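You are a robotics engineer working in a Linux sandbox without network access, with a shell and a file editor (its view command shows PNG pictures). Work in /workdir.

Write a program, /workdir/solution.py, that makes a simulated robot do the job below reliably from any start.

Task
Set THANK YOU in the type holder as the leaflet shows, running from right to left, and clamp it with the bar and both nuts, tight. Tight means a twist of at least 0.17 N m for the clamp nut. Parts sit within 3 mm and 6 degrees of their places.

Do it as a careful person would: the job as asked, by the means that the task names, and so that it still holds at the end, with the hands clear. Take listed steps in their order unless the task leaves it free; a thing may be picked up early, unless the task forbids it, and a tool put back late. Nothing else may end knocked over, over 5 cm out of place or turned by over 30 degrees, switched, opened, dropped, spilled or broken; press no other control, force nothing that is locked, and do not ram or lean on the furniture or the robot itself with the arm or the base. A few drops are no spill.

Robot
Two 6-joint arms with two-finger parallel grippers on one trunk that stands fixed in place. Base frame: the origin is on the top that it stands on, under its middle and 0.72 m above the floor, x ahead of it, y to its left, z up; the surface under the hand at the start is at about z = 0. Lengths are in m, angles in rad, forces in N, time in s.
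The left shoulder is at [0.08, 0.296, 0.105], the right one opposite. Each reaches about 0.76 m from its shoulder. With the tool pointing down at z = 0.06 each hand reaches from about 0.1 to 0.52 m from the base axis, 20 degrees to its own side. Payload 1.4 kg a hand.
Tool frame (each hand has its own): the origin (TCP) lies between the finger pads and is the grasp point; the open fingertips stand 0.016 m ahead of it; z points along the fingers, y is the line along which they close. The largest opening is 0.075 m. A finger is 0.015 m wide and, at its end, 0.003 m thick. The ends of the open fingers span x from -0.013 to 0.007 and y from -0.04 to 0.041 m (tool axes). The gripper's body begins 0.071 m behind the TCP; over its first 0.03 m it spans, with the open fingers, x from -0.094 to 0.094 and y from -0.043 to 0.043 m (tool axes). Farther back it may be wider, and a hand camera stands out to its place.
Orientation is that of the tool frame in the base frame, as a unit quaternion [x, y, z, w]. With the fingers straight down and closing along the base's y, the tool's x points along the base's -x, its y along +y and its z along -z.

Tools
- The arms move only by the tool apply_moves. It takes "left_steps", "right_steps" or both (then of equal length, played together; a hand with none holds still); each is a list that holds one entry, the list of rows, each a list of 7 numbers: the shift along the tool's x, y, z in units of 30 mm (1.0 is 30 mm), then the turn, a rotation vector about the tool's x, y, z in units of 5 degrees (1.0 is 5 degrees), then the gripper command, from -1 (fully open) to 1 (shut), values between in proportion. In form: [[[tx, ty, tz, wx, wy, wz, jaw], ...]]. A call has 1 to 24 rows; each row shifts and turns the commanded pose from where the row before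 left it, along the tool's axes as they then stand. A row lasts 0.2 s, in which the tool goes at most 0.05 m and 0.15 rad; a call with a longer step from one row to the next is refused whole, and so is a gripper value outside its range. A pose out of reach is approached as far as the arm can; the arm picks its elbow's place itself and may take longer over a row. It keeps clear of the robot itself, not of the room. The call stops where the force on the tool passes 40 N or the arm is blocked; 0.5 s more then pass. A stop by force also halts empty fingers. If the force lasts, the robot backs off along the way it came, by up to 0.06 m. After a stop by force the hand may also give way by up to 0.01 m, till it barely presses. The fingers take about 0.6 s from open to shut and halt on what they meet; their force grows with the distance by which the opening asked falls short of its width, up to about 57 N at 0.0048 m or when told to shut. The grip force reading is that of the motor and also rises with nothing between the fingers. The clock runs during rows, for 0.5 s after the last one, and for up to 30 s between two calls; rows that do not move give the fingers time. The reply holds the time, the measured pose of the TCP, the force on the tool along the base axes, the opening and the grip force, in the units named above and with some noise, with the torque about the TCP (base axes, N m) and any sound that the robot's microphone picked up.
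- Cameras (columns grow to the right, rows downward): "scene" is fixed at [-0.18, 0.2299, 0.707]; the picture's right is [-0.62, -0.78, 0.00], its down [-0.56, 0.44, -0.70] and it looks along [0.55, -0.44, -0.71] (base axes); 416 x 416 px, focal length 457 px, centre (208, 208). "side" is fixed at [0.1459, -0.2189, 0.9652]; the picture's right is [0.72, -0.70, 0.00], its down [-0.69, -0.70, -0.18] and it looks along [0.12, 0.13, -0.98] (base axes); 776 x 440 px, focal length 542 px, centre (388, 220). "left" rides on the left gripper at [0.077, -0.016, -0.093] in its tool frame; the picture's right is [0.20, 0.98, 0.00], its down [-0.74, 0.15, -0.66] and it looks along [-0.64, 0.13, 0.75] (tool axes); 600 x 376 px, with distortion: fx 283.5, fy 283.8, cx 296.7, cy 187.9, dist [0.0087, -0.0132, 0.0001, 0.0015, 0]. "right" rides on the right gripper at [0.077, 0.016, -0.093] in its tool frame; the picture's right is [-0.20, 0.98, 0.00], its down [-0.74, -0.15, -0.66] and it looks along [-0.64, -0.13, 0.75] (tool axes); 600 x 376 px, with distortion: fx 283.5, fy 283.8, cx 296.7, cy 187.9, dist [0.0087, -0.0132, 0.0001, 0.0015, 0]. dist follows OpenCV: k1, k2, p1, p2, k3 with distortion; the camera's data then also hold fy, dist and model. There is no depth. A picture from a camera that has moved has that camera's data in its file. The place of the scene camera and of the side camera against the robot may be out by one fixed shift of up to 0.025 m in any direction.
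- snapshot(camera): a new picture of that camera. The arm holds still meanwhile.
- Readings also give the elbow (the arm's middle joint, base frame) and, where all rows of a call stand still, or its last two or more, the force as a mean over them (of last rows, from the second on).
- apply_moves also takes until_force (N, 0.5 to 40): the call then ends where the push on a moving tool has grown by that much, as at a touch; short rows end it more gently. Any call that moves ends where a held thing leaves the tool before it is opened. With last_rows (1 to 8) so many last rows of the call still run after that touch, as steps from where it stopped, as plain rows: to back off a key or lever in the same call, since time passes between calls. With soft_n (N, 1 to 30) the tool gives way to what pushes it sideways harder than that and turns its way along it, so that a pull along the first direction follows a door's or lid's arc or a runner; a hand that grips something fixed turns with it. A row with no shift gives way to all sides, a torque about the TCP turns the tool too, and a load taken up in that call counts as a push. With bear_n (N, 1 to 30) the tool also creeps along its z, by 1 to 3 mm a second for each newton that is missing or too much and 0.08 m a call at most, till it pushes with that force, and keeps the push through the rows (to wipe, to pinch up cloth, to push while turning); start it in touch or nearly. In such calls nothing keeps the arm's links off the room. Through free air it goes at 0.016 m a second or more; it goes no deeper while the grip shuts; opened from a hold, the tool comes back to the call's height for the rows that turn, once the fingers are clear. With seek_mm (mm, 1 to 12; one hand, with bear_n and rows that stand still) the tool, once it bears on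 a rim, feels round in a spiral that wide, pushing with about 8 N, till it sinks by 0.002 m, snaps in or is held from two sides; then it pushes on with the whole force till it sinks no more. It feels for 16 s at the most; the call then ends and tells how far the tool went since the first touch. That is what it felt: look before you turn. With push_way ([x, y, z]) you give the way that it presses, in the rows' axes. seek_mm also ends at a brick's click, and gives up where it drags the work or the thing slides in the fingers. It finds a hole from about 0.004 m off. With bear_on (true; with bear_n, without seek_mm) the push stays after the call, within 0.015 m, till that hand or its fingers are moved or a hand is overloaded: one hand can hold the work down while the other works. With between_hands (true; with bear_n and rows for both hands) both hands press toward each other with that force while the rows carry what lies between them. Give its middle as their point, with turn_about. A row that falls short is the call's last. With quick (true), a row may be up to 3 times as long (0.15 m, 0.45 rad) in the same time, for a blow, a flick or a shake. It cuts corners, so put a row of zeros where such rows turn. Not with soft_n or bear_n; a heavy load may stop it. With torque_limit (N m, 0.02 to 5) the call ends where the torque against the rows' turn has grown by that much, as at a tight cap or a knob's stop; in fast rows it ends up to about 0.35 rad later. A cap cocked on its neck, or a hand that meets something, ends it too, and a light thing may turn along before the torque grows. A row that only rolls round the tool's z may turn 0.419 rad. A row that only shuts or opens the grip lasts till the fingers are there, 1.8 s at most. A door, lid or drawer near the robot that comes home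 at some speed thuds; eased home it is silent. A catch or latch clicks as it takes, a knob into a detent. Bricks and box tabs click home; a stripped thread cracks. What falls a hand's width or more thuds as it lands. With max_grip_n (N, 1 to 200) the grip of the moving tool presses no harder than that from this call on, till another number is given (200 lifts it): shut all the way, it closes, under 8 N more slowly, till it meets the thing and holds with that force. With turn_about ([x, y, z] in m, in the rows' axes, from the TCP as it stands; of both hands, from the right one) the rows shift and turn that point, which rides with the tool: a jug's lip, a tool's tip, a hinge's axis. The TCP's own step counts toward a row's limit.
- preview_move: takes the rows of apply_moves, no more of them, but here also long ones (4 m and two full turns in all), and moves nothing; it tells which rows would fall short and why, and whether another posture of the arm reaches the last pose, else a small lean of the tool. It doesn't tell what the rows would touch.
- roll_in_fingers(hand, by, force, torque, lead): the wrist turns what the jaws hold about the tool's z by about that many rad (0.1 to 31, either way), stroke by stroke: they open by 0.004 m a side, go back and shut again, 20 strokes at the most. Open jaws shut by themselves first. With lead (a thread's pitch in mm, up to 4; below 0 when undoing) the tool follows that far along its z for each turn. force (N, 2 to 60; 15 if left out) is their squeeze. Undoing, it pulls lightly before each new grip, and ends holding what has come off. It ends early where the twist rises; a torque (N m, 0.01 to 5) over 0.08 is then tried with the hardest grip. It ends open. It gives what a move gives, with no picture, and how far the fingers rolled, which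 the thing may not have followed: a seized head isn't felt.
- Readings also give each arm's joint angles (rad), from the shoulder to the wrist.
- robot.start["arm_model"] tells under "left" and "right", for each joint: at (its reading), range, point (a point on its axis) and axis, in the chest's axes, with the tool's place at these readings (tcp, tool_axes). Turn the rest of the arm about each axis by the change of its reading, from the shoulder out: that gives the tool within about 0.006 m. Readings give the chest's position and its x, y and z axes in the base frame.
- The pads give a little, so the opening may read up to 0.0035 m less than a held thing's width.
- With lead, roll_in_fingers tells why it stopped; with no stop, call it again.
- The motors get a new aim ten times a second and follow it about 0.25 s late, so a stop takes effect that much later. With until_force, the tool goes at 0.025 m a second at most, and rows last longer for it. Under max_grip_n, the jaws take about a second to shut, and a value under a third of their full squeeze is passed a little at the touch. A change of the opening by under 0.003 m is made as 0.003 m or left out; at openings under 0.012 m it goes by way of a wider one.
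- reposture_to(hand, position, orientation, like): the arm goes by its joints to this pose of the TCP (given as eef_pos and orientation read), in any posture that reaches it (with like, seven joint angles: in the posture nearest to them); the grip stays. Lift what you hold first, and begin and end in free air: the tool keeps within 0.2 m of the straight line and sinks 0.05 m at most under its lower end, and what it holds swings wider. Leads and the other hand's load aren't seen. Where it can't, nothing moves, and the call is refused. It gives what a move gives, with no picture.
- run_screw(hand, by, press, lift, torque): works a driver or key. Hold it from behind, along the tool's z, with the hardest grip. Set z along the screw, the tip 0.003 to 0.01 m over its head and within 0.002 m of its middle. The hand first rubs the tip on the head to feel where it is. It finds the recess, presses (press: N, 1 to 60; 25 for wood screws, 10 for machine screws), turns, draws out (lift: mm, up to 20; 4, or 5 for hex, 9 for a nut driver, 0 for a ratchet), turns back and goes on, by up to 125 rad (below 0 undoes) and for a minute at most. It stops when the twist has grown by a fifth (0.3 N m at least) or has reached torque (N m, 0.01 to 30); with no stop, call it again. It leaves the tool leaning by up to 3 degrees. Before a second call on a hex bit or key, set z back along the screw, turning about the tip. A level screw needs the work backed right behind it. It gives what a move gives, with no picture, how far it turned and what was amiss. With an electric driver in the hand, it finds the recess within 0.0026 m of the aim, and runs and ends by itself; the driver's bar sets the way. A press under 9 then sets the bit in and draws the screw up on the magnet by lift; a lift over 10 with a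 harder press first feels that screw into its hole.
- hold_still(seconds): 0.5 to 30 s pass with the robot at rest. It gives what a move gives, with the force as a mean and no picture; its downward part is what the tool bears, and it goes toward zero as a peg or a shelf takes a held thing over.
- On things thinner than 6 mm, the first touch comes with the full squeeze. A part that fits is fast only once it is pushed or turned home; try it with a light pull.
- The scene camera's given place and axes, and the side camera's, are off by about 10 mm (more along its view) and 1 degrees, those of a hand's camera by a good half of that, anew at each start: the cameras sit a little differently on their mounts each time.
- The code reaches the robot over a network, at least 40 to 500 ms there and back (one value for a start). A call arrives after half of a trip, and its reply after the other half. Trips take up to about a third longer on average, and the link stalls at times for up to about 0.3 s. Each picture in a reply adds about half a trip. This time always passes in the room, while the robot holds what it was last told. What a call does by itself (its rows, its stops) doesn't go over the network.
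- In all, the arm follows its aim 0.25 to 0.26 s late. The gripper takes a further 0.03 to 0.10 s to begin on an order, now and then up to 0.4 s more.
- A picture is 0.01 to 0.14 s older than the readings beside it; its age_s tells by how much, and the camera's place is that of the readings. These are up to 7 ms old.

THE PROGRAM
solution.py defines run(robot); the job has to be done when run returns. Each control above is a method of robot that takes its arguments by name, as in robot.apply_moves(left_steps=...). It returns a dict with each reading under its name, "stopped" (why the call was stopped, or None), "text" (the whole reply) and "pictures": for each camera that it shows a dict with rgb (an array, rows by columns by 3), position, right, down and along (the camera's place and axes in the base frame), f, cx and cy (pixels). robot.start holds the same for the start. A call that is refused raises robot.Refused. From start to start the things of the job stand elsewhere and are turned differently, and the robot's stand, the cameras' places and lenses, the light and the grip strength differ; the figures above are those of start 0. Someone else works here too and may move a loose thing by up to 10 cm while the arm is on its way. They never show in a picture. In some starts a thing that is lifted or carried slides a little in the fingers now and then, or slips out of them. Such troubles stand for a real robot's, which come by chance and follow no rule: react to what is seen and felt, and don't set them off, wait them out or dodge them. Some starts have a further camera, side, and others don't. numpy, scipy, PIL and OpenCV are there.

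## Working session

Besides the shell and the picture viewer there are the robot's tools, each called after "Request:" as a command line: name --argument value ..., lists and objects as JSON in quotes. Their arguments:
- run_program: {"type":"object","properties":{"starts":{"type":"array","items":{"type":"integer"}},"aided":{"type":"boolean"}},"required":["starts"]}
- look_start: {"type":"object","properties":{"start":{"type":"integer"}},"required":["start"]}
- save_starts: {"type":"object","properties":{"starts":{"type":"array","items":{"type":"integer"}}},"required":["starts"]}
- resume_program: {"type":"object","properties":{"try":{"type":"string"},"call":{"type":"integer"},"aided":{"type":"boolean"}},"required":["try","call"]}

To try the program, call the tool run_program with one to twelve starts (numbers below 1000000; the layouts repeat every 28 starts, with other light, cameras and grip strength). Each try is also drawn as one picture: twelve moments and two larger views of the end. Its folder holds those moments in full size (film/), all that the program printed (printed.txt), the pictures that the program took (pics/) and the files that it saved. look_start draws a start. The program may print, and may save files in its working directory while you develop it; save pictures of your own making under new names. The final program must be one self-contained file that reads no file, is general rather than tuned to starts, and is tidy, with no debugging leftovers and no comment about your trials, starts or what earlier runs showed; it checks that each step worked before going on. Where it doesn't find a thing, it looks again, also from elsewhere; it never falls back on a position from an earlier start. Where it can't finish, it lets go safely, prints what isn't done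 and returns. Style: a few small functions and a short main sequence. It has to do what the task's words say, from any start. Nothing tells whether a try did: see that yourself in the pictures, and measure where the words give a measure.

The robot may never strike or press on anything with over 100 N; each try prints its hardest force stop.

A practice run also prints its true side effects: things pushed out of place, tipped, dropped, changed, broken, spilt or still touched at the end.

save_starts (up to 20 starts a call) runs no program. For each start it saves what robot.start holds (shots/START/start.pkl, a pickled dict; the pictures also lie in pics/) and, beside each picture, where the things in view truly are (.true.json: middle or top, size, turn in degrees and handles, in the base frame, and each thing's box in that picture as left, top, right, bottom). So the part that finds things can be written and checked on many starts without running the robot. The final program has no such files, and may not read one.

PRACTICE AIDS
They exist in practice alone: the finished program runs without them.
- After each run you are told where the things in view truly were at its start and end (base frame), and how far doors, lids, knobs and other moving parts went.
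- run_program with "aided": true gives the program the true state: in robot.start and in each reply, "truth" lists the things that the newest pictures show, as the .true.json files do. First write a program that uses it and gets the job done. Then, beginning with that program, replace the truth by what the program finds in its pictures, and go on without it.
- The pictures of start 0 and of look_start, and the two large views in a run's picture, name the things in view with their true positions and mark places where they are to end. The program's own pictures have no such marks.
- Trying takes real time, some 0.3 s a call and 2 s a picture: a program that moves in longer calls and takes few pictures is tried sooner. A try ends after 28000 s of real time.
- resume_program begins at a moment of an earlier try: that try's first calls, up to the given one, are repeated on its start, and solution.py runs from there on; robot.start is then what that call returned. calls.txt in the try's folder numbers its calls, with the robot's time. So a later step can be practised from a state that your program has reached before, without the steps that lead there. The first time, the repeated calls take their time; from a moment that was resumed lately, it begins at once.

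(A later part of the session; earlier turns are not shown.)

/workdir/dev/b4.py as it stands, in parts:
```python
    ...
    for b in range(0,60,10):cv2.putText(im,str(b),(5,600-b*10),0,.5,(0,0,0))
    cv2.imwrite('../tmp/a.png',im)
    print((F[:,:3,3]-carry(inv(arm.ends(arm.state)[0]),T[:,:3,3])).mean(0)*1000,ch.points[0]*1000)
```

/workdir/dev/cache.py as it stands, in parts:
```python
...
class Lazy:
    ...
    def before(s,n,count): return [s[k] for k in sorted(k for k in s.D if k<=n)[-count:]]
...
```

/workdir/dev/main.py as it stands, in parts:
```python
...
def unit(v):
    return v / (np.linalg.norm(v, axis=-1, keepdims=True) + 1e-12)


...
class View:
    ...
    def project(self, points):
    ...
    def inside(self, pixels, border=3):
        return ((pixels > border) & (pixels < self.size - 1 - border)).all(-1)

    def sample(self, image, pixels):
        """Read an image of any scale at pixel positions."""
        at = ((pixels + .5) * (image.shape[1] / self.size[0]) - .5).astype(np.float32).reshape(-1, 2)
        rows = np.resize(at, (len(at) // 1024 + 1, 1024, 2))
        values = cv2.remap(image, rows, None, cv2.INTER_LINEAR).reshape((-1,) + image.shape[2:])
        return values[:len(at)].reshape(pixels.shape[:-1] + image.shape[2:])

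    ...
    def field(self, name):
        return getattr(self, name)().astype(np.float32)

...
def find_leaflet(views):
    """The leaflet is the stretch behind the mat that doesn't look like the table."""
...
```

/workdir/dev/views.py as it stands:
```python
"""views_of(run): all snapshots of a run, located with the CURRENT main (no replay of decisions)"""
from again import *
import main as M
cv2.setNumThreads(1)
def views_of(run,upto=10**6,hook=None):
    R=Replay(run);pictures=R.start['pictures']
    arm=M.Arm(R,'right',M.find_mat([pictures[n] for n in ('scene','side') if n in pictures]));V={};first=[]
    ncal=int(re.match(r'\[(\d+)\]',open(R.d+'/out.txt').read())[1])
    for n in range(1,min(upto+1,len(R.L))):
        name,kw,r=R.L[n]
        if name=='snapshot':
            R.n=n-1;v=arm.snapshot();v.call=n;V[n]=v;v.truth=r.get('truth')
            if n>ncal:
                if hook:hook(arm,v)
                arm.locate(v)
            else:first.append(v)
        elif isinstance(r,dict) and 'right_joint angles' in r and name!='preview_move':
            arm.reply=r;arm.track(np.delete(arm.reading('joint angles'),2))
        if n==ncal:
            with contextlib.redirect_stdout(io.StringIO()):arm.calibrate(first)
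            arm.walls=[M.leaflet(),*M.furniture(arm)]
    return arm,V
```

```bash
cd /workdir; sed -n 400,850p solution.py
```

```text
# ---------------------------------------------------------------- the arm

BAND = DEG * np.array([.35, 1.1, .8, .78, .78, .65])
PLAY = DEG * np.array([.16, .05, .03, .09, .14, .06])
LEADS, JERK = np.outer([-1, 1], BAND + PLAY), .2 * DEG
SOME_JOINTS = grid(*[(0, 1)] * 6)[1:]
SPREAD = np.ravel([[.025, .025, .008, .015, .015, .03],  # the base's pose
                   [.02, .02, .02, .06, .06, .06],  # the joints' offsets
                   [.0008] * 6,  # their play
                   [.001, .001, .001, .003, .003, .003],  # the hand's pose on the wrist
                   [.012, .012, .006, .012, .012, .012],  # the drift of the outstretched arm
                   [.0012] * 6])  # the joints' passing errors
NO_DRIFT = np.zeros(6)
KNUCKLES = MM * np.array([(80, 21, -106, 56), (61, 15, -123, 59), (-12, 27, -55, 70), (-12, -27, -55, 70),
                          (-77, 29, -66, 62), (-77, -29, -66, 62)])  # points of the hand and the room that they need


def strayed(joints, drift):
    """How the arm departs from its model as the elbow straightens."""
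    step = drift / (1 + (joints[..., 2:3] / .65) ** 4)
    return frame(step[..., 3:], step[..., :3])


class Chain:
    """The nominal kinematics of an arm in the robot's frame."""

    def __init__(self, start, side):
        model, chest = start['arm_model'][side], np.array(start['chest position'])
        self.rest, self.limits, points, axes = (np.delete(np.array(model[key], float), 2, 0)
                                                for key in ('at', 'range', 'point', 'axis'))
        self.points, self.axes = points + chest, unit(axes)
        self.home = from_axes(model['tool_axes'][0], model['tool_axes'][2], model['tcp'] + chest)

    def links(self, joints):
        turns = frame(self.axes * (joints - self.rest)[..., None]) @ frame(place=-self.points)
        turns[..., :3, 3] += self.points
        return np.stack(list(itertools.accumulate(np.moveaxis(turns, -3, 0), np.matmul)), -3)

    def forward(self, joints):
        return self.links(joints)[..., -1, :, :] @ self.home

    def room(self, joints):
        """How far the joints stay from their limits, and the hand from the upper arm, a centimetre counting as 0.1 rad."""
        links = self.links(joints)
        points = carry(inv(links[..., 1, :, :]) @ links[..., -1, :, :] @ self.home, KNUCKLES[:, :3]) - self.points[1]
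        bone = unit(self.points[2] - self.points[1])
        clearance = np.linalg.norm(points - np.maximum(0, points @ bone)[..., None] * bone, axis=-1) - KNUCKLES[:, 3]
        return np.concatenate([joints - self.limits[:, 0] - [0, 0, .25, 0, .3, 0], self.limits[:, 1] - joints, 10 * clearance], -1).min(-1)

    def inverse(self, goals, seed=None, drift=NO_DRIFT):
        """The joint angles that come nearest to tool poses."""
        if seed is None:
            out = goals[..., :3, 3] - .19 * goals[..., :3, 2] - .044 * goals[..., :3, 0] - self.points[0]
            seed = [0, .2, 1.5, 1.2, 1.57, 0] + np.arctan2(out[..., 1:2], out[..., :1]) * self.axes[0, 2] * np.eye(6)[0]
            near = inv(self.forward(seed)) @ goals
            seed[..., 5] = np.arctan2(near[..., 1, 0], near[..., 0, 0]) * np.sign(self.axes[5] @ self.home[:3, 2])
        joints = np.broadcast_to(seed, goals.shape[:-2] + (6,))
        for _ in range(14):
            links = self.links(joints)
            pose = links[..., -1, :, :] @ self.home
            miss = gap(goals, strayed(joints, drift) @ pose)
            if np.abs(miss).max(initial=0) < 1e-6:
                break
            axes = (links[..., :3, :3] @ self.axes[..., None])[..., 0]
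            slope = twist_rows(axes, carry(links, self.points[:, None])[..., 0, :], pose[..., None, :3, 3])[..., [3, 4, 5, 0, 1, 2]]
            step = np.linalg.solve(slope @ slope.swapaxes(-1, -2) + 1e-5 * np.eye(6), slope @ miss[..., None])[..., 0]
            joints = joints + step * .5 / np.maximum(.5, np.abs(step).max(-1, keepdims=True))
        return joints


class Arm:
    """An arm with its camera, calibrated in the holder's frame as it goes."""

    def __init__(self, robot, side, holder):
        self.robot, self.side, self.chain = robot, side, Chain(robot.start, side)
        self.base, self.state, self.doubt = inv(holder), 0 * SPREAD, np.diag(SPREAD ** 2)
        self.nominal = self.mount = inv(self.chain.home) @ View(robot.start['pictures'][side]).read
        self.reply, self.joints, self.lag = robot.start, self.chain.rest, np.zeros(6)
        self.aim, self.seen, self.opening, self.adrift = self.chain.rest, self.chain.rest, OPEN, True
        self.leads, self.walls = LEADS, []

    def reading(self, name):
        return np.array(self.reply[f'{self.side}_{name}'])

    @property
    def width(self):
        return float(self.reading('gripper_width'))

    def ends(self, state):
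        return nudge(self.base, state[..., :6]), frame(state[..., 21:24], state[..., 18:21])

    def bend(self, state, lag):
        """The links' angles less the motors'."""
        return state[..., 6:12] + state[..., 30:] - lag * (PLAY + state[..., 12:18])

    def tool_at(self, joints, lag=0, state=None):
        state = self.state if state is None else state
        (base, flange), angles = self.ends(state), joints + self.bend(state, lag)
        return base @ strayed(angles, state[..., 24:30]) @ self.chain.forward(angles) @ flange

    @property
    def tool(self):
        return self.tool_at(self.joints, self.lag)

    def solve(self, tools, seed=None):
        """Motor angles for true tool poses, and their room to the limits (negative: no solution)."""
        base, flange = self.ends(self.state)
        joints = self.chain.inverse(inv(base) @ tools @ inv(flange), seed, self.state[24:30]) - self.bend(self.state, 0)
        miss = np.abs(gap(self.tool_at(joints), tools)).max(-1)
        return joints, np.where(miss < 1e-4, self.chain.room(joints), -1)

    def track(self, joints):
        self.lag = np.clip(self.lag + (joints - self.joints) / PLAY, -1, 1)
        self.joints = joints

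    def call(self, name, **arguments):
        try:
            self.reply = getattr(self.robot, name)(**arguments)
        except self.robot.Refused as refusal:
            raise Trouble(f'a move is refused ({refusal})') from None
        self.track(np.delete(self.reading('joint angles'), 2))

    def rows(self, aims):
        """The rows of a move that takes the motors' aims through the given angles."""
        poses = self.chain.forward(np.vstack([self.aim, aims]))
        rows = gap(inv(poses[:-1]) @ poses[1:], np.eye(4)) / np.repeat([.03, 5 * DEG], 3)
        return np.c_[rows, np.full(len(rows), 1 - 2 * self.opening / OPEN)]

    def between(self, aims, pace=1., climb=.004):
        """Joint angles a row apart, on straight lines through the given ones. Low down, rows climb little, as the wrist lags."""
        steps = []
        for a, b in itertools.pairwise([self.aim, *aims]):
            probe = self.chain.forward(np.linspace(a, b, 17))
            speed = np.linalg.norm(gap(probe[1:], probe[:-1]).reshape(16, 2, 3), axis=2) / [.045, .14]
            rise = np.ptp(probe[:, 2, 3]) / (climb + max(0, probe[:, 2, 3].mean() - .095))
            steps += list(np.linspace(a, b, int(max(16 * speed.max() / pace, rise)) + 2)[1:])
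        return steps

    def allows(self, goals, then=()):
        """Whether the arm can go through the postures, and then to some near ones, without meeting the robot."""
        self.anchor()
        steps = self.between(goals, climb=1)
        rows = self.rows([part[-1] for part in np.array_split(steps, min(24 - len(then), len(steps)))] + list(then))
        with contextlib.suppress(self.robot.Refused):
            return 'every row is in reach' in self.robot.preview_move(**{f'{self.side}_steps': [rows.tolist()]})['text']
        return False

    def play(self, aims, pace=1., **options):
        """Send the motors' aims through the given angles and let the arm settle."""
        rows = self.rows(self.between(aims, pace) + 3 * [aims[-1]])
        for part in np.array_split(rows, -(-len(rows) // 24)):
            self.call('apply_moves', **{f'{self.side}_steps': [part.tolist()]}, **options)
            if self.reply['stopped'] or any('out of reach' in key for key in self.reply):
                self.aim, self.adrift = self.joints, True
                raise Trouble(self.reply['stopped']) if self.reply['stopped'] else Short('a move falls short')
        self.aim = aims[-1]

    def grip(self, opening, force=200):
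        """Work the fingers. The arm may relax meanwhile, so its commanded pose is not known afterwards."""
        self.anchor()
        self.opening = opening
        with contextlib.suppress(Trouble):
            self.play([self.aim], max_grip_n=force)
        self.aim, self.adrift = self.joints, True

    def jump(self, joints):
        """Go to a posture by the joints, if that can be done."""
        pose = self.chain.forward(joints)
        with contextlib.suppress(Trouble):
            self.call('reposture_to', hand=self.side, position=pose[:3, 3].tolist(), like=np.insert(joints, 2, 0).tolist(),
                      orientation=Rotation.from_matrix(pose[:3, :3]).as_quat().tolist())
            self.aim, self.adrift = joints, False

    def anchor(self):
        """After a call was cut short, make the commanded pose known again; too near the robot, back off for that."""
        for way in (None, unit(self.chain.rest - self.joints), -np.eye(6)[2], -np.eye(6)[1]):
            if self.adrift and way is not None:
                with contextlib.suppress(Trouble):
                    self.play([self.aim + .08 * way], climb=1)
            if self.adrift:
                self.jump(self.joints)

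    @property
    def posture(self):
        """The joint angles, less the play that the last move has taken up."""
        return self.joints + self.bend(self.state, self.lag) - self.bend(self.state, 0)

    def swing(self, *goals, free=True, **options):
        """Move through postures, leading each motor by its friction; moves in free air tell how much that is."""
        self.anchor()
        aims, lead = [], self.aim - self.posture
        for a, b in itertools.pairwise([self.posture, *goals]):
            ways = np.array([a - b, b - a]) > .05 * DEG
            lead, before = np.select(ways, self.leads, lead), lead
            aims += [a + lead, b + lead][int(np.all(lead == before)):]
        self.play(aims, **options)
        if free:
            lesson = (.25 * ways + .2 * ways.any(0)) * np.clip(b - self.posture, -.8 * DEG, .8 * DEG)
            self.leads = np.clip(LEADS + .98 * (self.leads - LEADS) + lesson, LEADS - 1.3 * DEG, LEADS + 1.3 * DEG)

    def postures(self, tools):
        joints, room = self.solve(np.asarray(tools), self.joints)
        if np.any(room < 0):
            raise Trouble('a pose is out of reach')
        return joints

    def follow(self, *tools):
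        """Go gently through tool poses at which the hand may touch something."""
        self.swing(*self.postures(tools), free=False, pace=.3)

    def slopes(self, posture):
        """How the tool moves with each joint."""
        return gap(self.tool_at(posture + 1e-5 * np.eye(6)), self.tool_at(posture)) / 1e-5

    def reach(self, tool, leeway, patience=3):
        """Bring the tool near a pose in free air. The joints jerk, so as few as possible do the correcting."""
        goal = self.postures(tool)
        for tries in range(patience + 9):
            with contextlib.suppress(Short):
                self.swing(goal)
            miss = gap(tool, self.tool) / leeway
            if np.linalg.norm(miss) < 1 + .3 * max(0, tries - patience):
                break
            slopes = self.slopes(self.posture) / leeway * SOME_JOINTS[..., None]
            steps = np.linalg.solve(slopes @ slopes.swapaxes(1, 2) + np.eye(6) / (3 * DEG) ** 2, slopes @ miss[:, None])
            left = ((miss - (steps * slopes).sum(1)) ** 2).sum(1) + ((slopes * JERK) ** 2).sum((1, 2))
            goal = self.posture + steps[left.argmin(), :, 0]

    def snapshot(self):
        view = View(self.robot.snapshot(camera=self.side)['pictures'][self.side], self.width)
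        self.track(self.chain.inverse(view.read @ inv(self.nominal), self.joints))
        view.joints, view.lag, view.mount = self.joints, self.lag, self.mount
        return view

    def predict(self, view):
        """Set a view's pose from the calibration; gives that pose's slope by the calibration's terms."""
        poses = self.tool_at(view.joints, view.lag, self.state + 1e-6 * np.eye(37, 36, -1)) @ self.mount
        view.pose, view.mount = poses[0], self.mount
        return gap(poses[1:], poses[0]).T / 1e-6

    def locate(self, view):
        """Fit a view to the mat and the holder, and learn from it if enough of their edges are found."""
        keep = np.r_[np.ones(30), np.full(6, np.exp(-np.abs(view.joints - self.seen).max() / .3 - .1))]
        self.state, self.seen = self.state * keep, view.joints
        self.doubt = self.doubt * np.outer(keep, keep) + np.diag((1 - keep ** 2) * SPREAD ** 2)
        slope = self.predict(view)
        stiffness = inv(slope @ self.doubt @ slope.T + np.diag(np.repeat([.1 * MM, .0003], 3) ** 2))
        expected, fits = view.pose, []
        for reaches, trust in (((6, 2.5), 1), ((20, 11, 6, 2.5), .1), ((50, 35, 20, 11, 6, 2.5), .005)):
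            support, information = align(view, expected, trust * stiffness, reaches)
            fits.append((support - .04 * len(fits), view.pose, information + (1 - trust) * stiffness))
            if support > .56:
                break
        view.support, view.pose, information = max(fits, key=lambda fit: fit[0])
        if view.support < LOCATED:
            view.pose = expected
            return view
        gain = self.doubt @ slope.T @ stiffness
        self.state = self.state + gain @ gap(view.pose, expected)
        self.doubt = self.doubt - gain @ (inv(stiffness) - inv(information)) @ gain.T
        return view

    def anneal(self, views, state):
        """Fit the calibration to some views, from a first guess. Gives the share of edges found, and the result."""
        stiffness, self.state = np.diag(SPREAD ** -2), state
        for reach in (90, 70, 50, 35, 25, 16, 11, 8, 5, 4):
            found = []
            for view in views:
                slope = self.predict(view)
                rows, places, strengths = landmarks(view, reach)
                found.append((rows @ slope, places, strengths))
            step, _, support = settle(*map(np.concatenate, zip(*found)), np.geomspace(reach / 2, reach / 4, 4), stiffness,
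                                      -stiffness @ self.state, .1)
            self.state = self.state + step
        return support.mean(), self.state

    def calibrate(self, views):
        """Find the camera's mount, the arm's base and the joints' offsets from a few views of the mat."""
        self.mount = find_mount(views, self.nominal)
        guesses = np.vstack([0 * SPREAD, *[side * np.diag(SPREAD)[[0, 1, 9]] for side in (1, -1)]])
        fits = [self.anneal(views, guess) for guess in guesses]
        self.state = max(fits, key=lambda fit: fit[0])[1]
        if np.median([self.locate(view).support for view in views]) < LOCATED:
            raise Trouble('the mat is not recognised')


# ---------------------------------------------------------------- moving and looking

SAFE_Z = .062
RESTS = [box((x - .004, x + .004), (.095, .145), (MAT_Z, .018)) for x in (-.07, .07)]
STUD_X, STUD_Y, STUD_Z = (.104, -.104), -.022, .042
STUDS = [box((x - .003, x + .003), (STUD_Y - .003, STUD_Y + .003), (HOLDER_Z, STUD_Z)) for x in STUD_X]
WRIST = [box((-.01, .105), (-.005, .04), (-.135, -.088)), box((-.09, 0), (-.045, .045), (-.27, -.105))]


def down(yaw, pitch=0., roll=0.):
    """Tool poses with the fingers down and the camera looking along a heading."""
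    yaw, pitch, roll = (np.asarray(angle)[..., None] for angle in (yaw, pitch, roll))
    return frame(yaw * EZ) @ np.diag([-1., 1, -1, 1]) @ frame(pitch * EY) @ frame(roll * EX)


def lifted(tools, height):
    """Tool poses drawn upward, in the plane of the fingers."""
    closing = tools[..., :3, 1]
    return shifted(tools, unit(EZ - closing * closing[..., 2:]) * height)


def leaflet(left=-.33, right=.3):
    return Solid([(x, y, z) for x in (left, right) for y, z in ((.209, 0), (.4, .265), (.42, 0))])


def furniture(arm):
    """The robot's pole and the arm's own foot, with the room that the robot keeps over the foot's plate."""
    base, foot = arm.ends(arm.state)[0], arm.chain.points[0] * (1 - EZ)
    ring = heading(np.arange(12) * np.pi / 6)
    posts = [np.vstack([ring * radius, ring * radius + height * EZ]) + place
             for place, radius, height in ((0, .055, .045), (0, .043, .12), (0, .028, .8), (foot, .045, .15))]
    return [Solid(carry(base, corners)) for corners in (*posts, foot + grid((-.04, .04), (-.1, .1), (0, .074)))]


def hull(arm, load=()):
    """Points that span the hand and its load, in the tool frame."""
    return np.vstack([solid.corners for solid in hand_solids(max(arm.opening, arm.width)) + WRIST] + list(load))


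def aloft(arm, tools, load=(), height=SAFE_Z):
    """Whether the hand and its load are above all parts and off the tall things."""
    points = carry(tools, hull(arm, load))
    return (points[..., 2].min(-1) > height) & np.all([solid.distance(points).min(-1) > .008 for solid in arm.walls], 0)


def raised(arm, joints, load=()):
    """The posture above the given one from which the arm can travel, leaning as far as it must to have room."""
    tool = arm.tool_at(joints)
    out = unit((tool[:3, 3] - carry(arm.base, arm.chain.points)[0]) * (1 - EZ))
    tools = nudge(tool[None], np.outer(sorted(range(-24, 25, 3), key=abs), np.r_[0 * EZ, np.cross(out, EZ) * DEG]))
    rises = np.maximum(0, SAFE_Z + .01 - carry(tools, hull(arm, load))[..., 2].min(1))
    options, room = arm.solve(shifted(tools, np.outer(rises, EZ)), joints)
    return options[np.argmax(np.minimum(room, .08))] if room.max() > 0 else joints


def route(arm, goal, load=(), then=()):
    """Postures that lead to a goal over all that lies on the table; none if it or those after it can't be reached."""
    start, end = raised(arm, arm.joints, load), raised(arm, goal, load)
    middle = arm.solve(shifted(down(np.pi / 2), [0, -.03, .13]))[0]
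    for blend in (0, .25, .5, .75, 1):
        vias = [np.r_[(posture + blend * (middle - posture))[:5], posture[5]] for posture in (start, end)]
        way = [start, *vias, end]
        path = np.concatenate([np.linspace(a, b, 12)[1:-1] for a, b in itertools.pairwise(way) if np.any(a != b)] + [vias])
        if (blend == 1 or aloft(arm, arm.tool_at(path), load, SAFE_Z - .008).all()) and arm.allows([*way, goal], then):
            return [*way, goal]
    return []


def approach(arm, tools, height, load=()):
    """Travel to a height over the first of some tool poses that the arm can come down to; gives its index."""
    for margin, (index, tool) in itertools.product((1.4, .5), enumerate(tools)):
        (hover, low), room = arm.solve(np.stack([lifted(tool, height), tool]))
        about = low + margin * BAND * np.sign(low - hover) * hadamard(8)[:, 1:7]
        if room.min() > 0 and (way := route(arm, hover, load, about)):
            with contextlib.suppress(Short):
                arm.swing(*way)
                return index
    raise Trouble('there is no way to a pose')


def viewpoints(arm, targets, distance, step):
    """Postures from which the camera sees one of the targets just ahead of the fingers."""
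    turns = down(*(grid(np.arange(0, 360, step), [-18, 5, 28], [-25, 0, 25]) * DEG).T)
    rays = [(-.42, 0, .91)] + [(-.5, side, 1.03) for side in (-.4, 0, .4)] * (len(targets) < 5)
    spots = arm.mount[:3, 3] + distance * np.array(rays)
    tools = (frame(place=targets)[:, None, None] @ turns[:, None] @ frame(place=-spots)).reshape(-1, 4, 4)
    tools = tools[aloft(arm, tools, height=.05)]
    joints, room = arm.solve(tools)
    return joints[room > .1], tools[room > .1]


def choose_views(arm, targets, cells, distance, count, known=()):
    """Postures that show the cells well and from different sides, in a short order."""
    joints, tools = viewpoints(arm, targets, distance, 20 if len(targets) < 5 else 40)
    if not len(joints):
        return []
    lens = View(arm.robot.start['pictures'][arm.side], arm.width)
    lens.pose, lens.mount = arm.mount, arm.mount

    def worth(tool):
        pixels = lens.project(carry(inv(tool), cells))
        rays = cells - (tool @ arm.mount)[..., None, :3, 3]
        sharp = np.minimum(1, distance / np.linalg.norm(rays, axis=-1)) ** 3 * -unit(rays)[..., 2]
        return sharp * lens.sample(cv2.erode(lens.field('free'), np.ones((25, 25)), borderValue=0), pixels), unit(rays)

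    def served(gains, rays, gain, ray):
        return gains * (1 - gain * (.45 + .55 * np.exp(-np.linalg.norm(rays - ray, axis=-1) / .5)))

    gains, rays = worth(tools)
    gains *= (1 - .8 * (1 + tools[:, 2, 2]))[:, None]
    for view in known:
        gains = served(gains, rays, *worth(view.tool))
    chosen, order = [], [arm.joints]
    for _ in range(min(count, len(joints))):
        best = (gains.sum(1) / (1 + .1 * np.abs(joints - arm.joints).max(1))).argmax()
        gains = served(gains, rays, *worth(tools[best]))
        chosen.append(joints[best])
    while chosen:
        order.append(chosen.pop(np.argmin(np.abs((chosen - order[-1]) * [3, 3, 3, 1, 1, 1]).max(1))))
    return order[1:]


def look(arm):
    return arm.locate(arm.snapshot())


def take_views(arm, postures):
    views = []
    for posture in postures:
        with contextlib.suppress(Trouble):
            if way := route(arm, posture):
                arm.swing(*way)
                views.append(look(arm))
    if len(views) < 2:
        raise Trouble('the arm gets to no place to look from')
    return views


def park(arm):
    """Draw the idle hand out sideways if it is behind the leaflet; then lean its arm back and turn it away."""
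    x, y, _ = arm.tool[:3, 3]
    joints = arm.solve(shifted(arm.tool, min(0, -.43 - x) * (y > .3) * EX), arm.joints)[0]
    for turn, lean in (joints[:2], (joints[0], -.8), (-.8, -.8), (-1.4, -.3)):
        arm.jump(np.r_[turn, lean, joints[2:]])


def prepare(robot):
    """Park the left arm and calibrate the right one over the mat."""
    pictures = robot.start['pictures']
    holder = find_mat([pictures[name] for name in ('scene', 'side') if name in pictures])
    park(Arm(robot, 'left', holder))
    arm, views = Arm(robot, 'right', holder), []
    for x, y, yaw in ((.17, -.07, 90), (.1, -.02, 30), (-.05, -.02, 20), (-.12, -.07, 90), (-.1, .04, 165), (.08, .01, 130)):
        joints, room = arm.solve(shifted(down(yaw * DEG + np.array([0, -.3, .3, -.6])), [x, y, .12]))
        with contextlib.suppress(Trouble):
            if room.max() > .03:
                arm.swing(joints[np.argmax(room > .03)])
                views.append(arm.snapshot())
    arm.calibrate(views)
    arm.walls = [leaflet(), *furniture(arm)]
    return arm, views
```

```bash
cd /workdir; sed -n 850,860p solution.py; echo ...; sed -n 895,1212p solution.py
```

```text
# ---------------------------------------------------------------- the parts and their recognition

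def arc(x, y, a, b, turn=(0, 360)):
    return (heading(np.linspace(*turn, 13) * DEG)[:, :2] * (a, b) + (x, y)).tolist()


WIDTHS = dict(T=13, H=14.7, A=15.6, N=14.8, K=13.8, Y=13.6, O=16, U=14.3)
STROKES = dict(T=[[(-1, 1), (1, 1)], [(0, 1), (0, -1)]], H=[[(-1, -1), (-1, 1)], [(1, -1), (1, 1)], [(-1, 0), (1, 0)]],
               A=[[(-1, -1), (0, 1), (1, -1)], [(-.6, -.35), (.6, -.35)]], N=[[(-1, 1), (-1, -1), (1, 1), (1, -1)]],
               K=[[(1, -1), (1, 1)], [(-1, 1), (1, -.2)], [(-1, -1), (.35, .15)]], O=[arc(0, 0, 1, 1)],
...
    for contour in cv2.findContours(image, cv2.RETR_LIST, cv2.CHAIN_APPROX_NONE)[0]:
        lines.append([(x / 10 - 15, y / 10 - 15, 22.3) for x, y in (*contour[::16, 0], contour[0, 0])])
    shape = Shape(name, solids, [np.array(line) * MM for line in lines], UPRIGHT + ON_SIDE + ON_END)
    shape.width, shape.height = width * MM, height * MM
    shape.glyph = blur(image.astype(np.float32), 5)[tuple((FACE[:, 1::-1] / MM * 10 + 150).round().astype(int).T)]
    return shape


LETTERS = {name: type_shape(name, width, 21.2) for name, width in WIDTHS.items()}
UNREAD = [type_shape('unread letter', width, 21.2) for width in (14.4, 13.2, 15.8)]
SPACER = type_shape('spacer', 10, 20)
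NUT_RADIUS = .0122
NUT = Shape('nut', [Solid(np.vstack([circle(0, z, NUT_RADIUS, 12)[1:] for z in (0, .008)]))],
            [circle(0, .008, NUT_RADIUS), circle(0, .0005, NUT_RADIUS), circle(0, .008, .003, 8)], UPRIGHT)
BAR = Shape('bar', [box((-.116, .116), (-.012, .012), (0, .004)), box((-.05, .05), (-.003, .003), (0, .012))],
            [outline((-.116, .116), (-.012, .012), z) for z in (0, .004)] + [outline((-.05, .05), (-.003, .003), z) for z in (.004, .0118)] +
            [circle(x, z, .0034, 8) for x in (-.104, .104) for z in (0, .004)], UPRIGHT + [138 * DEG * EX, -138 * DEG * EX], 4 * MM,
            [[(x, -.0025, z), (x, .0025, z)] for x in (-.05, .05) for z in (.004, .0118)])


class Part:
    """A shape at a pose, with the amount and the share of its edges that were seen there."""

    def __init__(self, shape, pose, score=0., support=0.):
        self.shape, self.pose, self.score, self.support = shape, pose, score, support

    @property
    def middle(self):
        return carry(self.pose, self.shape.middle[None])[0]

    @property
    def solids(self):
        return [solid.moved(self.pose) for solid in self.shape.solids]


def likeliest(parts):
    return max(parts, key=lambda part: part.score, default=Part(SPACER, np.eye(4), -np.inf))


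def ground(points):
    """The height of the table, the mat or the holder under points."""
    def within(x, y):
        return (points[..., 0] > x[0]) & (points[..., 0] < x[1]) & (points[..., 1] > y[0]) & (points[..., 1] < y[1])
    return np.select([within(SLOT_X, SLOT_Y), within(HOLDER_X, HOLDER_Y), within(MAT_X, MAT_Y)], [SLOT_Z, HOLDER_Z, MAT_Z])


def sight(shape, poses, view, solids):
    """A shape's edge points and directions for each pose, and how much each counts in a view. The slot's edges don't."""
    points, directions = carry(poses, shape.edges[:, 0]), shape.edges[:, 1] @ poses[..., :3, :3].swapaxes(-1, -2)
    own = (np.abs(SLOT.distance(points * (1 - EZ))) > 1.5 * MM) | (points[..., 2] > HOLDER_Z + 2.5 * MM) | (HOLDER not in solids)
    length = np.minimum(view.normals(points, directions)[2] * shape.step / 3, 1)
    return points, directions, length * own * shape.shown(poses, view) * view.sees(points, solids)


def refine(shape, poses, views, solids, spread, reaches=(4, 2.5, 2)):
    """Fit poses of a shape to the edges in some views; gives them as parts, the best first."""
    centring = frame(place=shape.middle)
    start = poses = poses @ centring
    stiffness = np.diag(np.asarray(spread, float) ** -2)
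    for reach in reaches:
        found = []
        for view in views:
            points, directions, weights = sight(shape, poses @ inv(centring), view, solids)
            lever, places, strengths = view.hits('edges', points, directions, reach)
            found.append((twist_rows(lever, points, poses[:, None, :3, 3]), places, strengths, weights))
        rows, places, strengths, weights = (np.concatenate(column, 1) for column in zip(*found))
        step, _, support = settle(rows, places, strengths, np.geomspace(reach / 2, .7, 4), stiffness, gap(start, poses) @ stiffness, .4 * weights)
        poses = nudge(poses, step)
    if shape is NUT:
        poses = from_axes(start[:, :3, 0], poses[:, :3, 2], poses[:, :3, 3])
    scores, shares = ((support - .35) * weights).sum(1), (support * weights).sum(1) / (weights.sum(1) + 1)
    return sorted(map(Part, [shape] * len(poses), poses @ inv(centring), scores, shares), key=lambda part: -part.score)


def grounded(shape, turns, place):
    """Turned poses of a shape, with their middle over a place and their lowest corner on it."""
    shift = place - carry(turns, shape.middle[None])[..., 0, :]
    shift[..., 2] = place[2] - carry(turns, shape.corners)[..., 2].min(-1)
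    return shifted(turns, shift)


def resting_poses(shape, place):
    """The ways a shape can stand or lie about a place, or lean there on the edge of the mat or the holder."""
    yaws = frame(np.arange(0, 360 if shape is not NUT else 1, 10)[:, None] * DEG * EZ)
    turns = (yaws @ shape.rests[:, None]).reshape(-1, 4, 4)
    around = heading(np.arange(4) * np.pi / 2)
    options = [(turns, level) for level in set(ground(place + .014 * around))]
    for out in around:
        level = ground(place + np.outer([.004, .016], out)).min()
        if level < ground(place - np.outer([.013, .026], out)).max():
            options += [(frame(np.cross(EZ, out) * tilt * DEG) @ turns[:3 * len(yaws)], level) for tilt in (18, 29, 40)]
    return np.concatenate([grounded(shape, turns, np.r_[place[:2], level]) for turns, level in options])


def tumbled_poses(shape, place):
    """Poses about a place in which a shape is turned every way."""
    if shape is NUT:
        tilts = np.outer(range(10, 91, 10), EX) * DEG
    else:
        tilts = heading(2.4 * np.arange(100)) * np.arccos(np.linspace(.98, -.98, 100))[:, None]
    turns = frame(np.outer(range(0, 360, 15), EZ) * DEG) @ np.concatenate([shape.rests, frame(tilts)])[:, None]
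    return grounded(shape, turns.reshape(-1, 4, 4), place)


def distinct(poses, costs, count):
    """The indices of the cheapest poses that differ clearly from one another."""
    best, order = [], np.argsort(costs)[:np.isfinite(costs).sum()]
    while len(best) < count and len(order):
        best.append(order[0])
        order = order[np.linalg.norm(gap(poses[order], poses[order[0]]) / np.repeat([.006, .2], 3), axis=1) > 1]
    return best


def agreement(shape, poses, shifts, view):
    """For each pose and shift, how well a shape's edges agree with a view."""
    points, directions = carry(poses, shape.edges[:, 0]), shape.edges[:, 1] @ poses[:, :3, :3].swapaxes(-1, -2)
    pixels, normal, scale = view.normals(points, directions)
    weights = np.minimum(scale * shape.step / 3, 1) * shape.shown(poses, view)
    middle = points.mean((0, 1))
    moves = (view.project(middle + shifts) - view.project(middle)).astype(np.float32)
    values = view.sample(view.field('rough'), pixels.astype(np.float32)[:, None] + moves[..., None, :])
    wanted = (doubled(normal) * weights[..., None]).astype(np.float32).reshape(len(poses), -1, 1)
    return (values.reshape(*values.shape[:2], -1) @ wanted)[..., 0] - .15 * weights.sum(1, keepdims=True)


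def search(shape, poses, shifts, views, count, relief=None):
    """The poses, each at its best shift, that agree best with the views. Given a relief, they are lowered onto it."""
    found, scores = [], []
    for batch in np.array_split(poses, len(poses) * len(shifts) // 4400 + 1):
        moves = shifts - relief.falls(shape, batch, shifts) * EZ if relief else shifts
        agreements = sum(agreement(shape, batch, moves, view) for view in views)
        found += list(shifted(batch, np.broadcast_to(moves, (*agreements.shape, 3))[range(len(batch)), agreements.argmax(1)]))
        scores += list(agreements.max(1))
    return np.array(found)[distinct(poses, -np.array(scores), count)]


def read(part, views, solids):
    """How well each glyph agrees with a letter's face."""
    points = carry(part.pose, FACE + grid([-.7, 0, .7], [-.7, 0, .7], [0])[:, None] * MM)
    glyphs = unit(np.array([shape.glyph - shape.glyph.mean() for shape in LETTERS.values()]))
    total, weights = 0, .15
    for view in views:
        weight = max(0, unit(view.eye - points[4, 0]) @ part.pose[:3, 2] - .2) * view.sees(points[4], solids).mean() ** 4
        face = view.sample(view.rgb[..., 1], view.project(points)).astype(float)
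        total = total + weight * (unit(face - face.mean(1, keepdims=True)) @ glyphs.T).max(0)
        weights += weight
    return total / weights


def nearest_views(views, place, solids, count=4):
    """The closest views that show the whole of a small part, from different sides."""
    probe = place + grid([-.01, .01], [-.01, .01], [0])
    views = [view for view in views if view.sees(probe).all() and view.sees(probe + .006 * EZ, solids).mean() > .4]
    chosen = []
    while views and len(chosen) < count:
        rays = np.array([view.eye - place for view in views])
        alike = sum(np.exp(-np.linalg.norm(unit(rays) - unit(view.eye - place), axis=1) / .4) for view in chosen)
        hidden = np.array([1 - view.sees(probe, solids).mean() for view in views])
        chosen.append(views.pop(np.argmin(np.linalg.norm(rays, axis=1) * (1 + .5 * alike + 2 * hidden))))
    return chosen


LEVEL = [.004, .004, .0004, .01, .01, .15]
LOOSE = [.004, .004, .002, .12, .12, .15]


def bedded(part, views, solids):
    """A part set exactly on level ground if it nearly is; one that is sunk into the ground or floats counts for less."""
    shape, place = part.shape, part.middle
    ups = shape.rests[:, 2, :3]
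    up = part.pose[:3, :3] @ ups[np.argmax(ups @ part.pose[2, :3])]
    corners = carry(part.pose, shape.corners)
    level = ground(place)
    if up[2] > np.cos(11 * DEG) and abs(corners[:, 2].min() - level) < 4.5 * MM:
        pose = grounded(shape, frame(np.cross(up, EZ)) @ part.pose, np.r_[place[:2], level])
        flat = refine(shape, pose[None], views, solids, LEVEL, (2.5, 2))[0]
        if flat.score > .72 * part.score:
            flat.score = max(flat.score, part.score)
            return flat
    core = place + .8 * (corners - place)
    sunk = (ground(core) - core[:, 2]).max()
    afloat = min(*(corners[:, 2] - ground(corners)), *[solid.distance(carry(part.pose, shape.skin)).min() for solid in solids])
    part.score *= np.clip(1 - sunk / .004, .3, 1) * np.clip(1.25 - afloat / .006, .6, 1)
    return part


def colour_fits(part, views):
    """Letters are of brass; the other parts are grey."""
    points = part.middle + grid(*[[-.003, 0, .003]] * 3)
    _, green, blue = np.log(np.vstack([view.sample(view.rgb, view.project(points)) for view in views]) + 8.).T
    return (np.median(green - blue) > .22) != (part.shape in (NUT, SPACER))


def kind(shape):
    """The shape that stands for a part before it is read."""
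    return shape if shape in (NUT, SPACER, BAR) else UNREAD[0]


def recognise(guesses, views, solids):
    """The small part that best explains the views, from guesses of the poses of some kinds."""
    parts = []
    for shape, poses in guesses:
        parts += [part for part in refine(shape, poses, views, solids, LOOSE, (3, 2)) if colour_fits(part, views)]
    for rank, part in enumerate([part for part in parts if part.shape in UNREAD]):
        match = read(part, views, solids)
        for shape in [list(LETTERS.values())[match.argmax()]] if match.max() > .4 else UNREAD[1:] * (rank < 3):
            parts += refine(shape, part.pose[None], views, solids, LOOSE, (2.5, 2))
    return likeliest(bedded(part, views, solids) for part in sorted(parts, key=lambda part: -part.score)[:6])


CELLS = grid(np.arange(-.42, .42, .002), np.arange(-.3, .25, .002), [0]).reshape(420, -1, 3)
CELLS[..., 2] = blur(np.where(ground(CELLS) > 0, .018, .008), 2)


def mosaic(views):
    """The mean logarithmic colour of the table's cells, and how well they are seen."""
    total, counts = 0, 0
    for view in views:
        pixels = view.project(CELLS)
        good = view.sample(view.field('free'), pixels) * (np.linalg.norm(CELLS - view.eye, axis=2) < .36)
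        total, counts = total + good[..., None] * np.log(view.sample(view.rgb, pixels) + 5.), counts + good
    return total / (counts[..., None] + 1e-9), counts


def strangeness(colours, seen):
    """How far each cell's hue is from any blend of the mat's and the table's."""
    hues = colours[..., [0, 2]] - colours[..., 1:2]
    mat, table = (hues[seen & (ground(CELLS) == level)] for level in (MAT_Z, 0))
    if min(len(mat), len(table)) < 100:
        return np.zeros(seen.shape)
    mat, table = np.median(mat, 0), np.median(table, 0)
    blend = np.clip((hues - mat) @ (table - mat) / np.sum((table - mat) ** 2), -.3, 1.3)
    return np.linalg.norm(hues - mat - blend[..., None] * (table - mat), axis=2) * seen


def clutter(views, solids):
    """A map of the table that is high where the views show edges that the solids don't explain."""
    total, counts = 0, 0
    for view in views:
        known = view.field('free').copy()
        for solid in solids:
            cv2.fillConvexPoly(known, cv2.convexHull(view.project(solid.corners).round().astype(np.int32)), 0)
        for line in (outline(MAT_X, MAT_Y, z) for z in (0, MAT_Z)):
            cv2.polylines(known, [view.project(along([line], .01)[:, 0]).round().astype(np.int32)], True, 0, 3)
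        pixels = view.project(CELLS)
        valid = view.sample(cv2.erode(known, np.ones((5, 5))), pixels)
        edges = view.sample(np.clip(np.linalg.norm(view.field('edges'), axis=2) - .8, 0, 1), pixels)
        cover = blur(valid, 3)
        good = (cover > .4) & (np.linalg.norm(CELLS - view.eye, axis=2) < .36)
        total, counts = total + good * np.log(blur(edges * valid, 3) / (cover + .05) + .02), counts + good
    return blur(np.exp((total + .5 * np.log(.02)) / (counts + .5)), 1)


def suspects(views, solids, walls):
    """Places where something unknown seems to lie, the most striking first."""
    colours, counts = mosaic(views)
    bare = np.all([solid.distance(CELLS * (1 - EZ) + solid.corners[:, 2].mean() * EZ) > .002 for solid in solids], 0)
    bare &= np.all([solid.distance(CELLS) > .006 for solid in walls], 0)
    strange = np.minimum(strangeness(colours, counts > .9), .35) * bare
    values = (clutter(views, solids) + 1.2 * np.maximum(0, blur(strange, 2.5) - blur(strange, 9))) * bare
    found = (values == cv2.dilate(values, np.ones((9, 9)))) & (values > .07)
    return CELLS[found][np.argsort(-values[found])]


def find_leaflet(views):
    """The leaflet is the stretch behind the mat that doesn't look like the table."""
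    colours, counts = mosaic(views)
    band = CELLS[0, :, 1] > .225
    strange = ((np.minimum(strangeness(colours, counts > .9), .2) - .1) * (counts > .9))[:, band].mean(1)
    middle = CELLS[np.convolve(strange, np.ones(210), 'same').argmax(), 0, 0]
    return leaflet(middle - .215, middle + .215)


BAR_SEARCH = [(grid([0], [0], [0], [0]), (4, 2.5, 2)),  # shifts in millimetres, rolls in degrees, and the reaches in pixels
              (grid([0], [-8, 0, 8], [-4, 6], [0, 30, -30, 138, -138]), (9, 6, 4, 2.5)),
              (grid([0], [0], [-7, 0, 7], [0, 15, -15, 30, -30, 138, -138]), (6, 4, 2.5)),
              (grid([0], [-3, 0, 3], [-4, 0, 4], [-10, 0, 10]), (4, 2.5, 2)),
              (grid([0], [0], [-10, -8, -6], [172, 180, 188]), (4, 2.5, 2)),
              (grid(range(-12, 13, 4), [0], [0], [0]), (4, 2.5, 2))]


def fit_bar(middle, views, solids):
    """The best fit of the bar about a guess of its middle's pose: first across its length, in ever finer steps, then along it."""
    cover = [view.sees(carry(middle, BAR.edges[:, 0])).sum() / np.linalg.norm(view.eye - middle[:3, 3]) for view in views]
    views, bars = [views[i] for i in np.argsort(cover)[-6:]], []
    for steps, reaches in BAR_SEARCH:
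        if reaches[0] > 4:
            middle = from_axes(middle[:3, 0], EZ - middle[2, 0] * middle[:3, 0], middle[:3, 3])
        poses = middle @ frame(steps[:, 3:] * DEG * EX, steps[:, :3] * MM) @ frame(place=-BAR.middle)
        bars += refine(BAR, poses, views, solids, [.02, .02, .008, .1, .1, .1], reaches)
        bar = likeliest(bars)
        middle = bar.pose @ frame(place=BAR.middle)
    return bar


def find_bar(views, solids, walls, formers):
    """The bar is a long dark strip with brighter ground on both sides, other than a wall of the holder."""
    colours, counts = mosaic(views)
    seen = (counts > .9) & (ground(CELLS) != SLOT_Z) & np.all([solid.distance(CELLS) > 0 for solid in walls], 0)
    dark = np.clip(np.median(colours[seen & (ground(CELLS) == MAT_Z), 1]) - colours[..., 1], 0, .6) * seen
    best, yaws = np.zeros((2,) + dark.shape)
    for yaw in np.arange(0, 180, 2) * DEG:
        x, y, _ = np.abs(grid(np.arange(-66, 67), np.arange(-66, 67), [0]) * .002 @ frame(yaw * EZ)[:3, :3]).T
        strip = np.select([(x < .116) & (y < .011), (x < .13) & (y < .024)], [1., -.6])
        match = cv2.filter2D(dark, -1, strip.reshape(133, 133), borderType=cv2.BORDER_CONSTANT)
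        yaws, best = np.where(match > best, yaw, yaws), np.maximum(match, best)
    bars = [fit_bar(former.pose @ frame(place=BAR.middle), views, solids) for former in formers]
    for _ in range(3):
        guess = frame(yaws.flat[best.argmax()] * EZ, CELLS.reshape(-1, 3)[best.argmax()])
        best[box((-.13, .13), (-.025, .025), (-1, 1)).moved(guess).distance(CELLS) < 0] = 0
        bars.append(fit_bar(guess, views, solids))
    return max(bars, key=lambda bar: (HOLDER.distance(bar.middle) > .01 or bar.middle[2] > HOLDER_Z, bar.score))


# ---------------------------------------------------------------- grips and their planning

PINCH = .012 * EZ
PAD = MM * grid([-3.5, -.5, 2.5, 5.5], [0], [9, 12, 15])
```

```bash
cd /workdir/dev; cat cache.py; ls ../tmp/*.pkl | head -60; ls ../tmp/cache* 2>/dev/null | head -50; awk 'length>140{print FILENAME": "FNR": "length}' ../src/*.py | head -30
```

```text
"""cached(run) -> (arm, Lazy {call: view}); python3 cache.py RUN... builds the caches"""
from views import *
import pickle,os
def build(run):
    arm,V=views_of(run)
    pickle.dump((arm.walls,{n:(v.pose,getattr(v,'support',0),v.joints,v.lag,v.width,v.mount) for n,v in V.items()}),open(f'/workdir/tmp/views_{run}.pkl','wb'))
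class Lazy:
    def __init__(s,run):
        s.R=Replay(run);s.walls,s.D=pickle.load(open(f'/workdir/tmp/views_{run}.pkl','rb'));s.out=open(s.R.d+'/out.txt').read()
    def __getitem__(s,n):
        v=M.View(s.R.reply(n)['pictures']['right']);v.call=n
        v.pose,v.support,v.joints,v.lag,v.width,v.mount=s.D[n];return v
    def before(s,n,count): return [s[k] for k in sorted(k for k in s.D if k<=n)[-count:]]
    def calls(s,word): return sorted({int(n) for n in re.findall(r'\[(\d+)\] '+word,s.out)})
if __name__=='__main__':
    for r in sys.argv[1:]: build(r)
../tmp/008_start2.pkl
../tmp/008_start24.pkl
../tmp/008_start7.pkl
../tmp/bar184.pkl
../tmp/cal_032_start34.pkl
../tmp/cal_032_start47.pkl
../tmp/cal_032_start48.pkl
../tmp/cal_032_start54.pkl
../tmp/cal_032_start58.pkl
../tmp/cal_032_start61.pkl
../tmp/cal_032_start64.pkl
../tmp/glyphs.pkl
../tmp/grip.pkl
../tmp/hold_032_start34.pkl
../tmp/hold_032_start47.pkl
../tmp/hold_032_start48.pkl
../tmp/hold_032_start54.pkl
../tmp/hold_032_start58.pkl
../tmp/hold_032_start61.pkl
../tmp/hold_032_start64.pkl
../tmp/holds_034_start68.pkl
../tmp/holds_034_start81.pkl
../tmp/holds_038_start113.pkl
../tmp/holds_039_start148.pkl
../tmp/holds_039_start157.pkl
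../tmp/k164.pkl
../tmp/keep.pkl
../tmp/parts_a.pkl
../tmp/parts_b.pkl
../tmp/poses0.pkl
../tmp/poses1.pkl
../tmp/poses2.pkl
../tmp/prev.pkl
../tmp/rec.pkl
../tmp/views_032_start47.pkl
../tmp/views_032_start61.pkl
../tmp/views_032_start64.pkl
../tmp/views_034_start72.pkl
../tmp/views_034_start83.pkl
../tmp/views_034_start87.pkl
../tmp/views_035_start60.pkl
../tmp/views_035_start71.pkl
../tmp/views_036_start105.pkl
../tmp/views_036_start111.pkl
../tmp/views_036_start115.pkl
../tmp/views_036_start84.pkl
../tmp/views_036_start95.pkl
../tmp/views_036_start97.pkl
../tmp/views_036_start99.pkl
../tmp/views_038_start113.pkl
../tmp/views_038_start116.pkl
../tmp/views_038_start122.pkl
../tmp/views_038_start127.pkl
../tmp/views_038_start128.pkl
../tmp/views_038_start133.pkl
../tmp/views_038_start139.pkl
../tmp/views_039_start145.pkl
../tmp/views_039_start147.pkl
../tmp/views_039_start153.pkl
../tmp/views_039_start157.pkl
../src/e_parts.py: 62: 141
../src/e_parts.py: 113: 146
../src/g_bench.py: 113: 186
../src/g_bench.py: 165: 175
../src/h_hands.py: 30: 147
../src/h_hands.py: 126: 233
../src/h_hands.py: 133: 141
```

```bash
cd /workdir/dev; cat > l1.py <<'E'
from cache import *
import glob,cv2,numpy as np
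runs=[p.split('views_')[1][:-4] for p in sorted(glob.glob('../tmp/views_*.pkl'))]
by={}
for r in runs: by[int(r.split('start')[1])%28]=r
print(sorted(by))
tiles=[]
for L,r in sorted(by.items()):
    Z=Lazy(r);views=Z.before(68,22)
    w=M.find_leaflet(views);mid=w.corners[:,0].mean()
    u=np.arange(.05,.22,.0005)+mid;s=np.arange(.085,0,-.0005)
    U,S=np.meshgrid(u,s);P=np.dstack([U,.214+S*np.sin(36*M.DEG),S*np.cos(36*M.DEG)])
    probe=P[::20,::20].reshape(-1,3);v=views[-1];best=[]
    free=v.field('free')
    for n,D in Z.D.items():
        v.pose=D[0];px=v.project(probe)
        best.append(((v.sample(free,px)*v.inside(px)).mean()**3/np.linalg.norm(v.eye-probe.mean(0))**2*abs(M.unit(v.eye-probe.mean(0))@[0,-.81,.59]),n))
    v=Z[max(best)[1]];im=v.sample(v.rgb,v.project(P)).copy();cv2.putText(im,str(L),(2,14),0,.5,(255,0,0),2);tiles.append(im[:170,:340])
while len(tiles)%4:tiles.append(tiles[0]*0)
cv2.imwrite('../tmp/a.png',np.vstack([np.hstack(tiles[i:i+4]) for i in range(0,len(tiles),4)])[...,::-1])
E
OMP_NUM_THREADS=1 timeout 550 python3 l1.py
```

```text
[0, 1, 3, 4, 5, 6, 7, 8, 10, 11, 13, 15, 16, 17, 18, 19, 21, 22, 23, 27]
```

View /workdir/tmp/a.png

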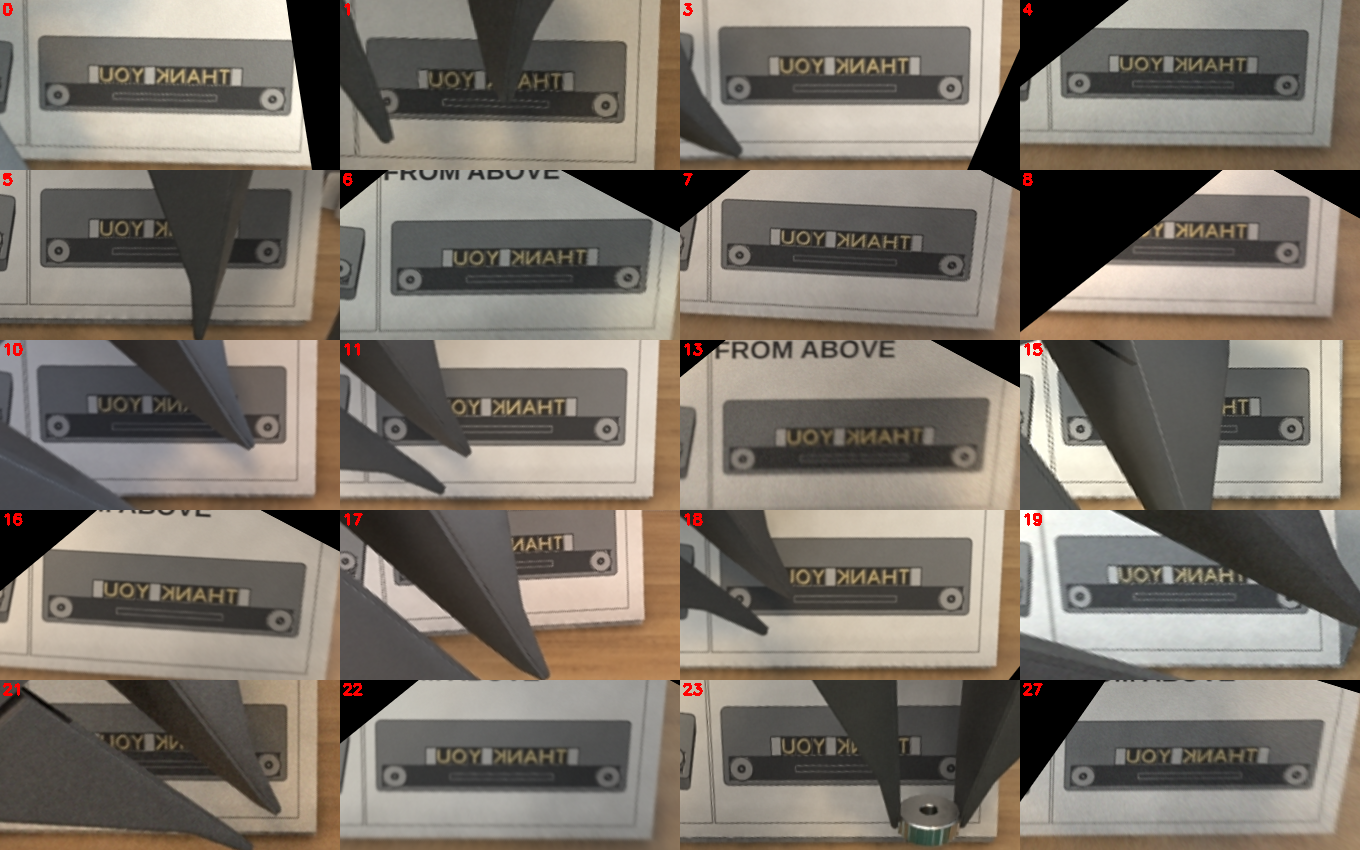

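```bash
cd /workdir; ls tmp/*.png | head -40; cd dev; cat > l2.py <<'E'
from cache import *
import glob,cv2,numpy as np
runs=[p.split('views_')[1][:-4] for p in sorted(glob.glob('../tmp/views_*.pkl'))][-14:]
out=None
for r in runs:
    Z=Lazy(r);views=Z.before(68,22)
    w=M.find_leaflet(views);mid=w.corners[:,0].mean()
    u=np.arange(-.22,.2199,.0004)+mid;s=np.arange(.31,0,-.0004)
    U,S=np.meshgrid(u,s);P=np.dstack([U,.214+S*np.sin(36*M.DEG),S*np.cos(36*M.DEG)])
    if out is None: out=np.zeros(P.shape,np.uint8);Q=np.zeros((3,3))
    v=views[-1];free=v.field('free');H,W=P.shape[0]//3,P.shape[1]//3
    for i in range(3):
      for j in range(3):
        sl=np.s_[i*H:(i+1)*H,j*W:(j+1)*W];probe=P[sl][::40,::40].reshape(-1,3);best=[]
        for n,D in Z.D.items():
            v.pose=D[0];px=v.project(probe)
            best.append(((v.sample(free,px)*v.inside(px)).mean()**3/np.linalg.norm(v.eye-probe.mean(0))**2*abs(M.unit(v.eye-probe.mean(0))@[0,-.81,.59]),n))
        if max(best)[0]>Q[i,j]:
            Q[i,j]=max(best)[0];x=Z[max(best)[1]];out[sl]=x.sample(x.rgb,x.project(P[sl]))
cv2.imwrite('../tmp/a.png',out[...,::-1])
E
OMP_NUM_THREADS=1 timeout 550 python3 l2.py
```

```text
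tmp/a.png
tmp/b.png
tmp/m.png
tmp/m0.png
tmp/m1.png
tmp/m5.png
tmp/ma.png
tmp/mb.png
```

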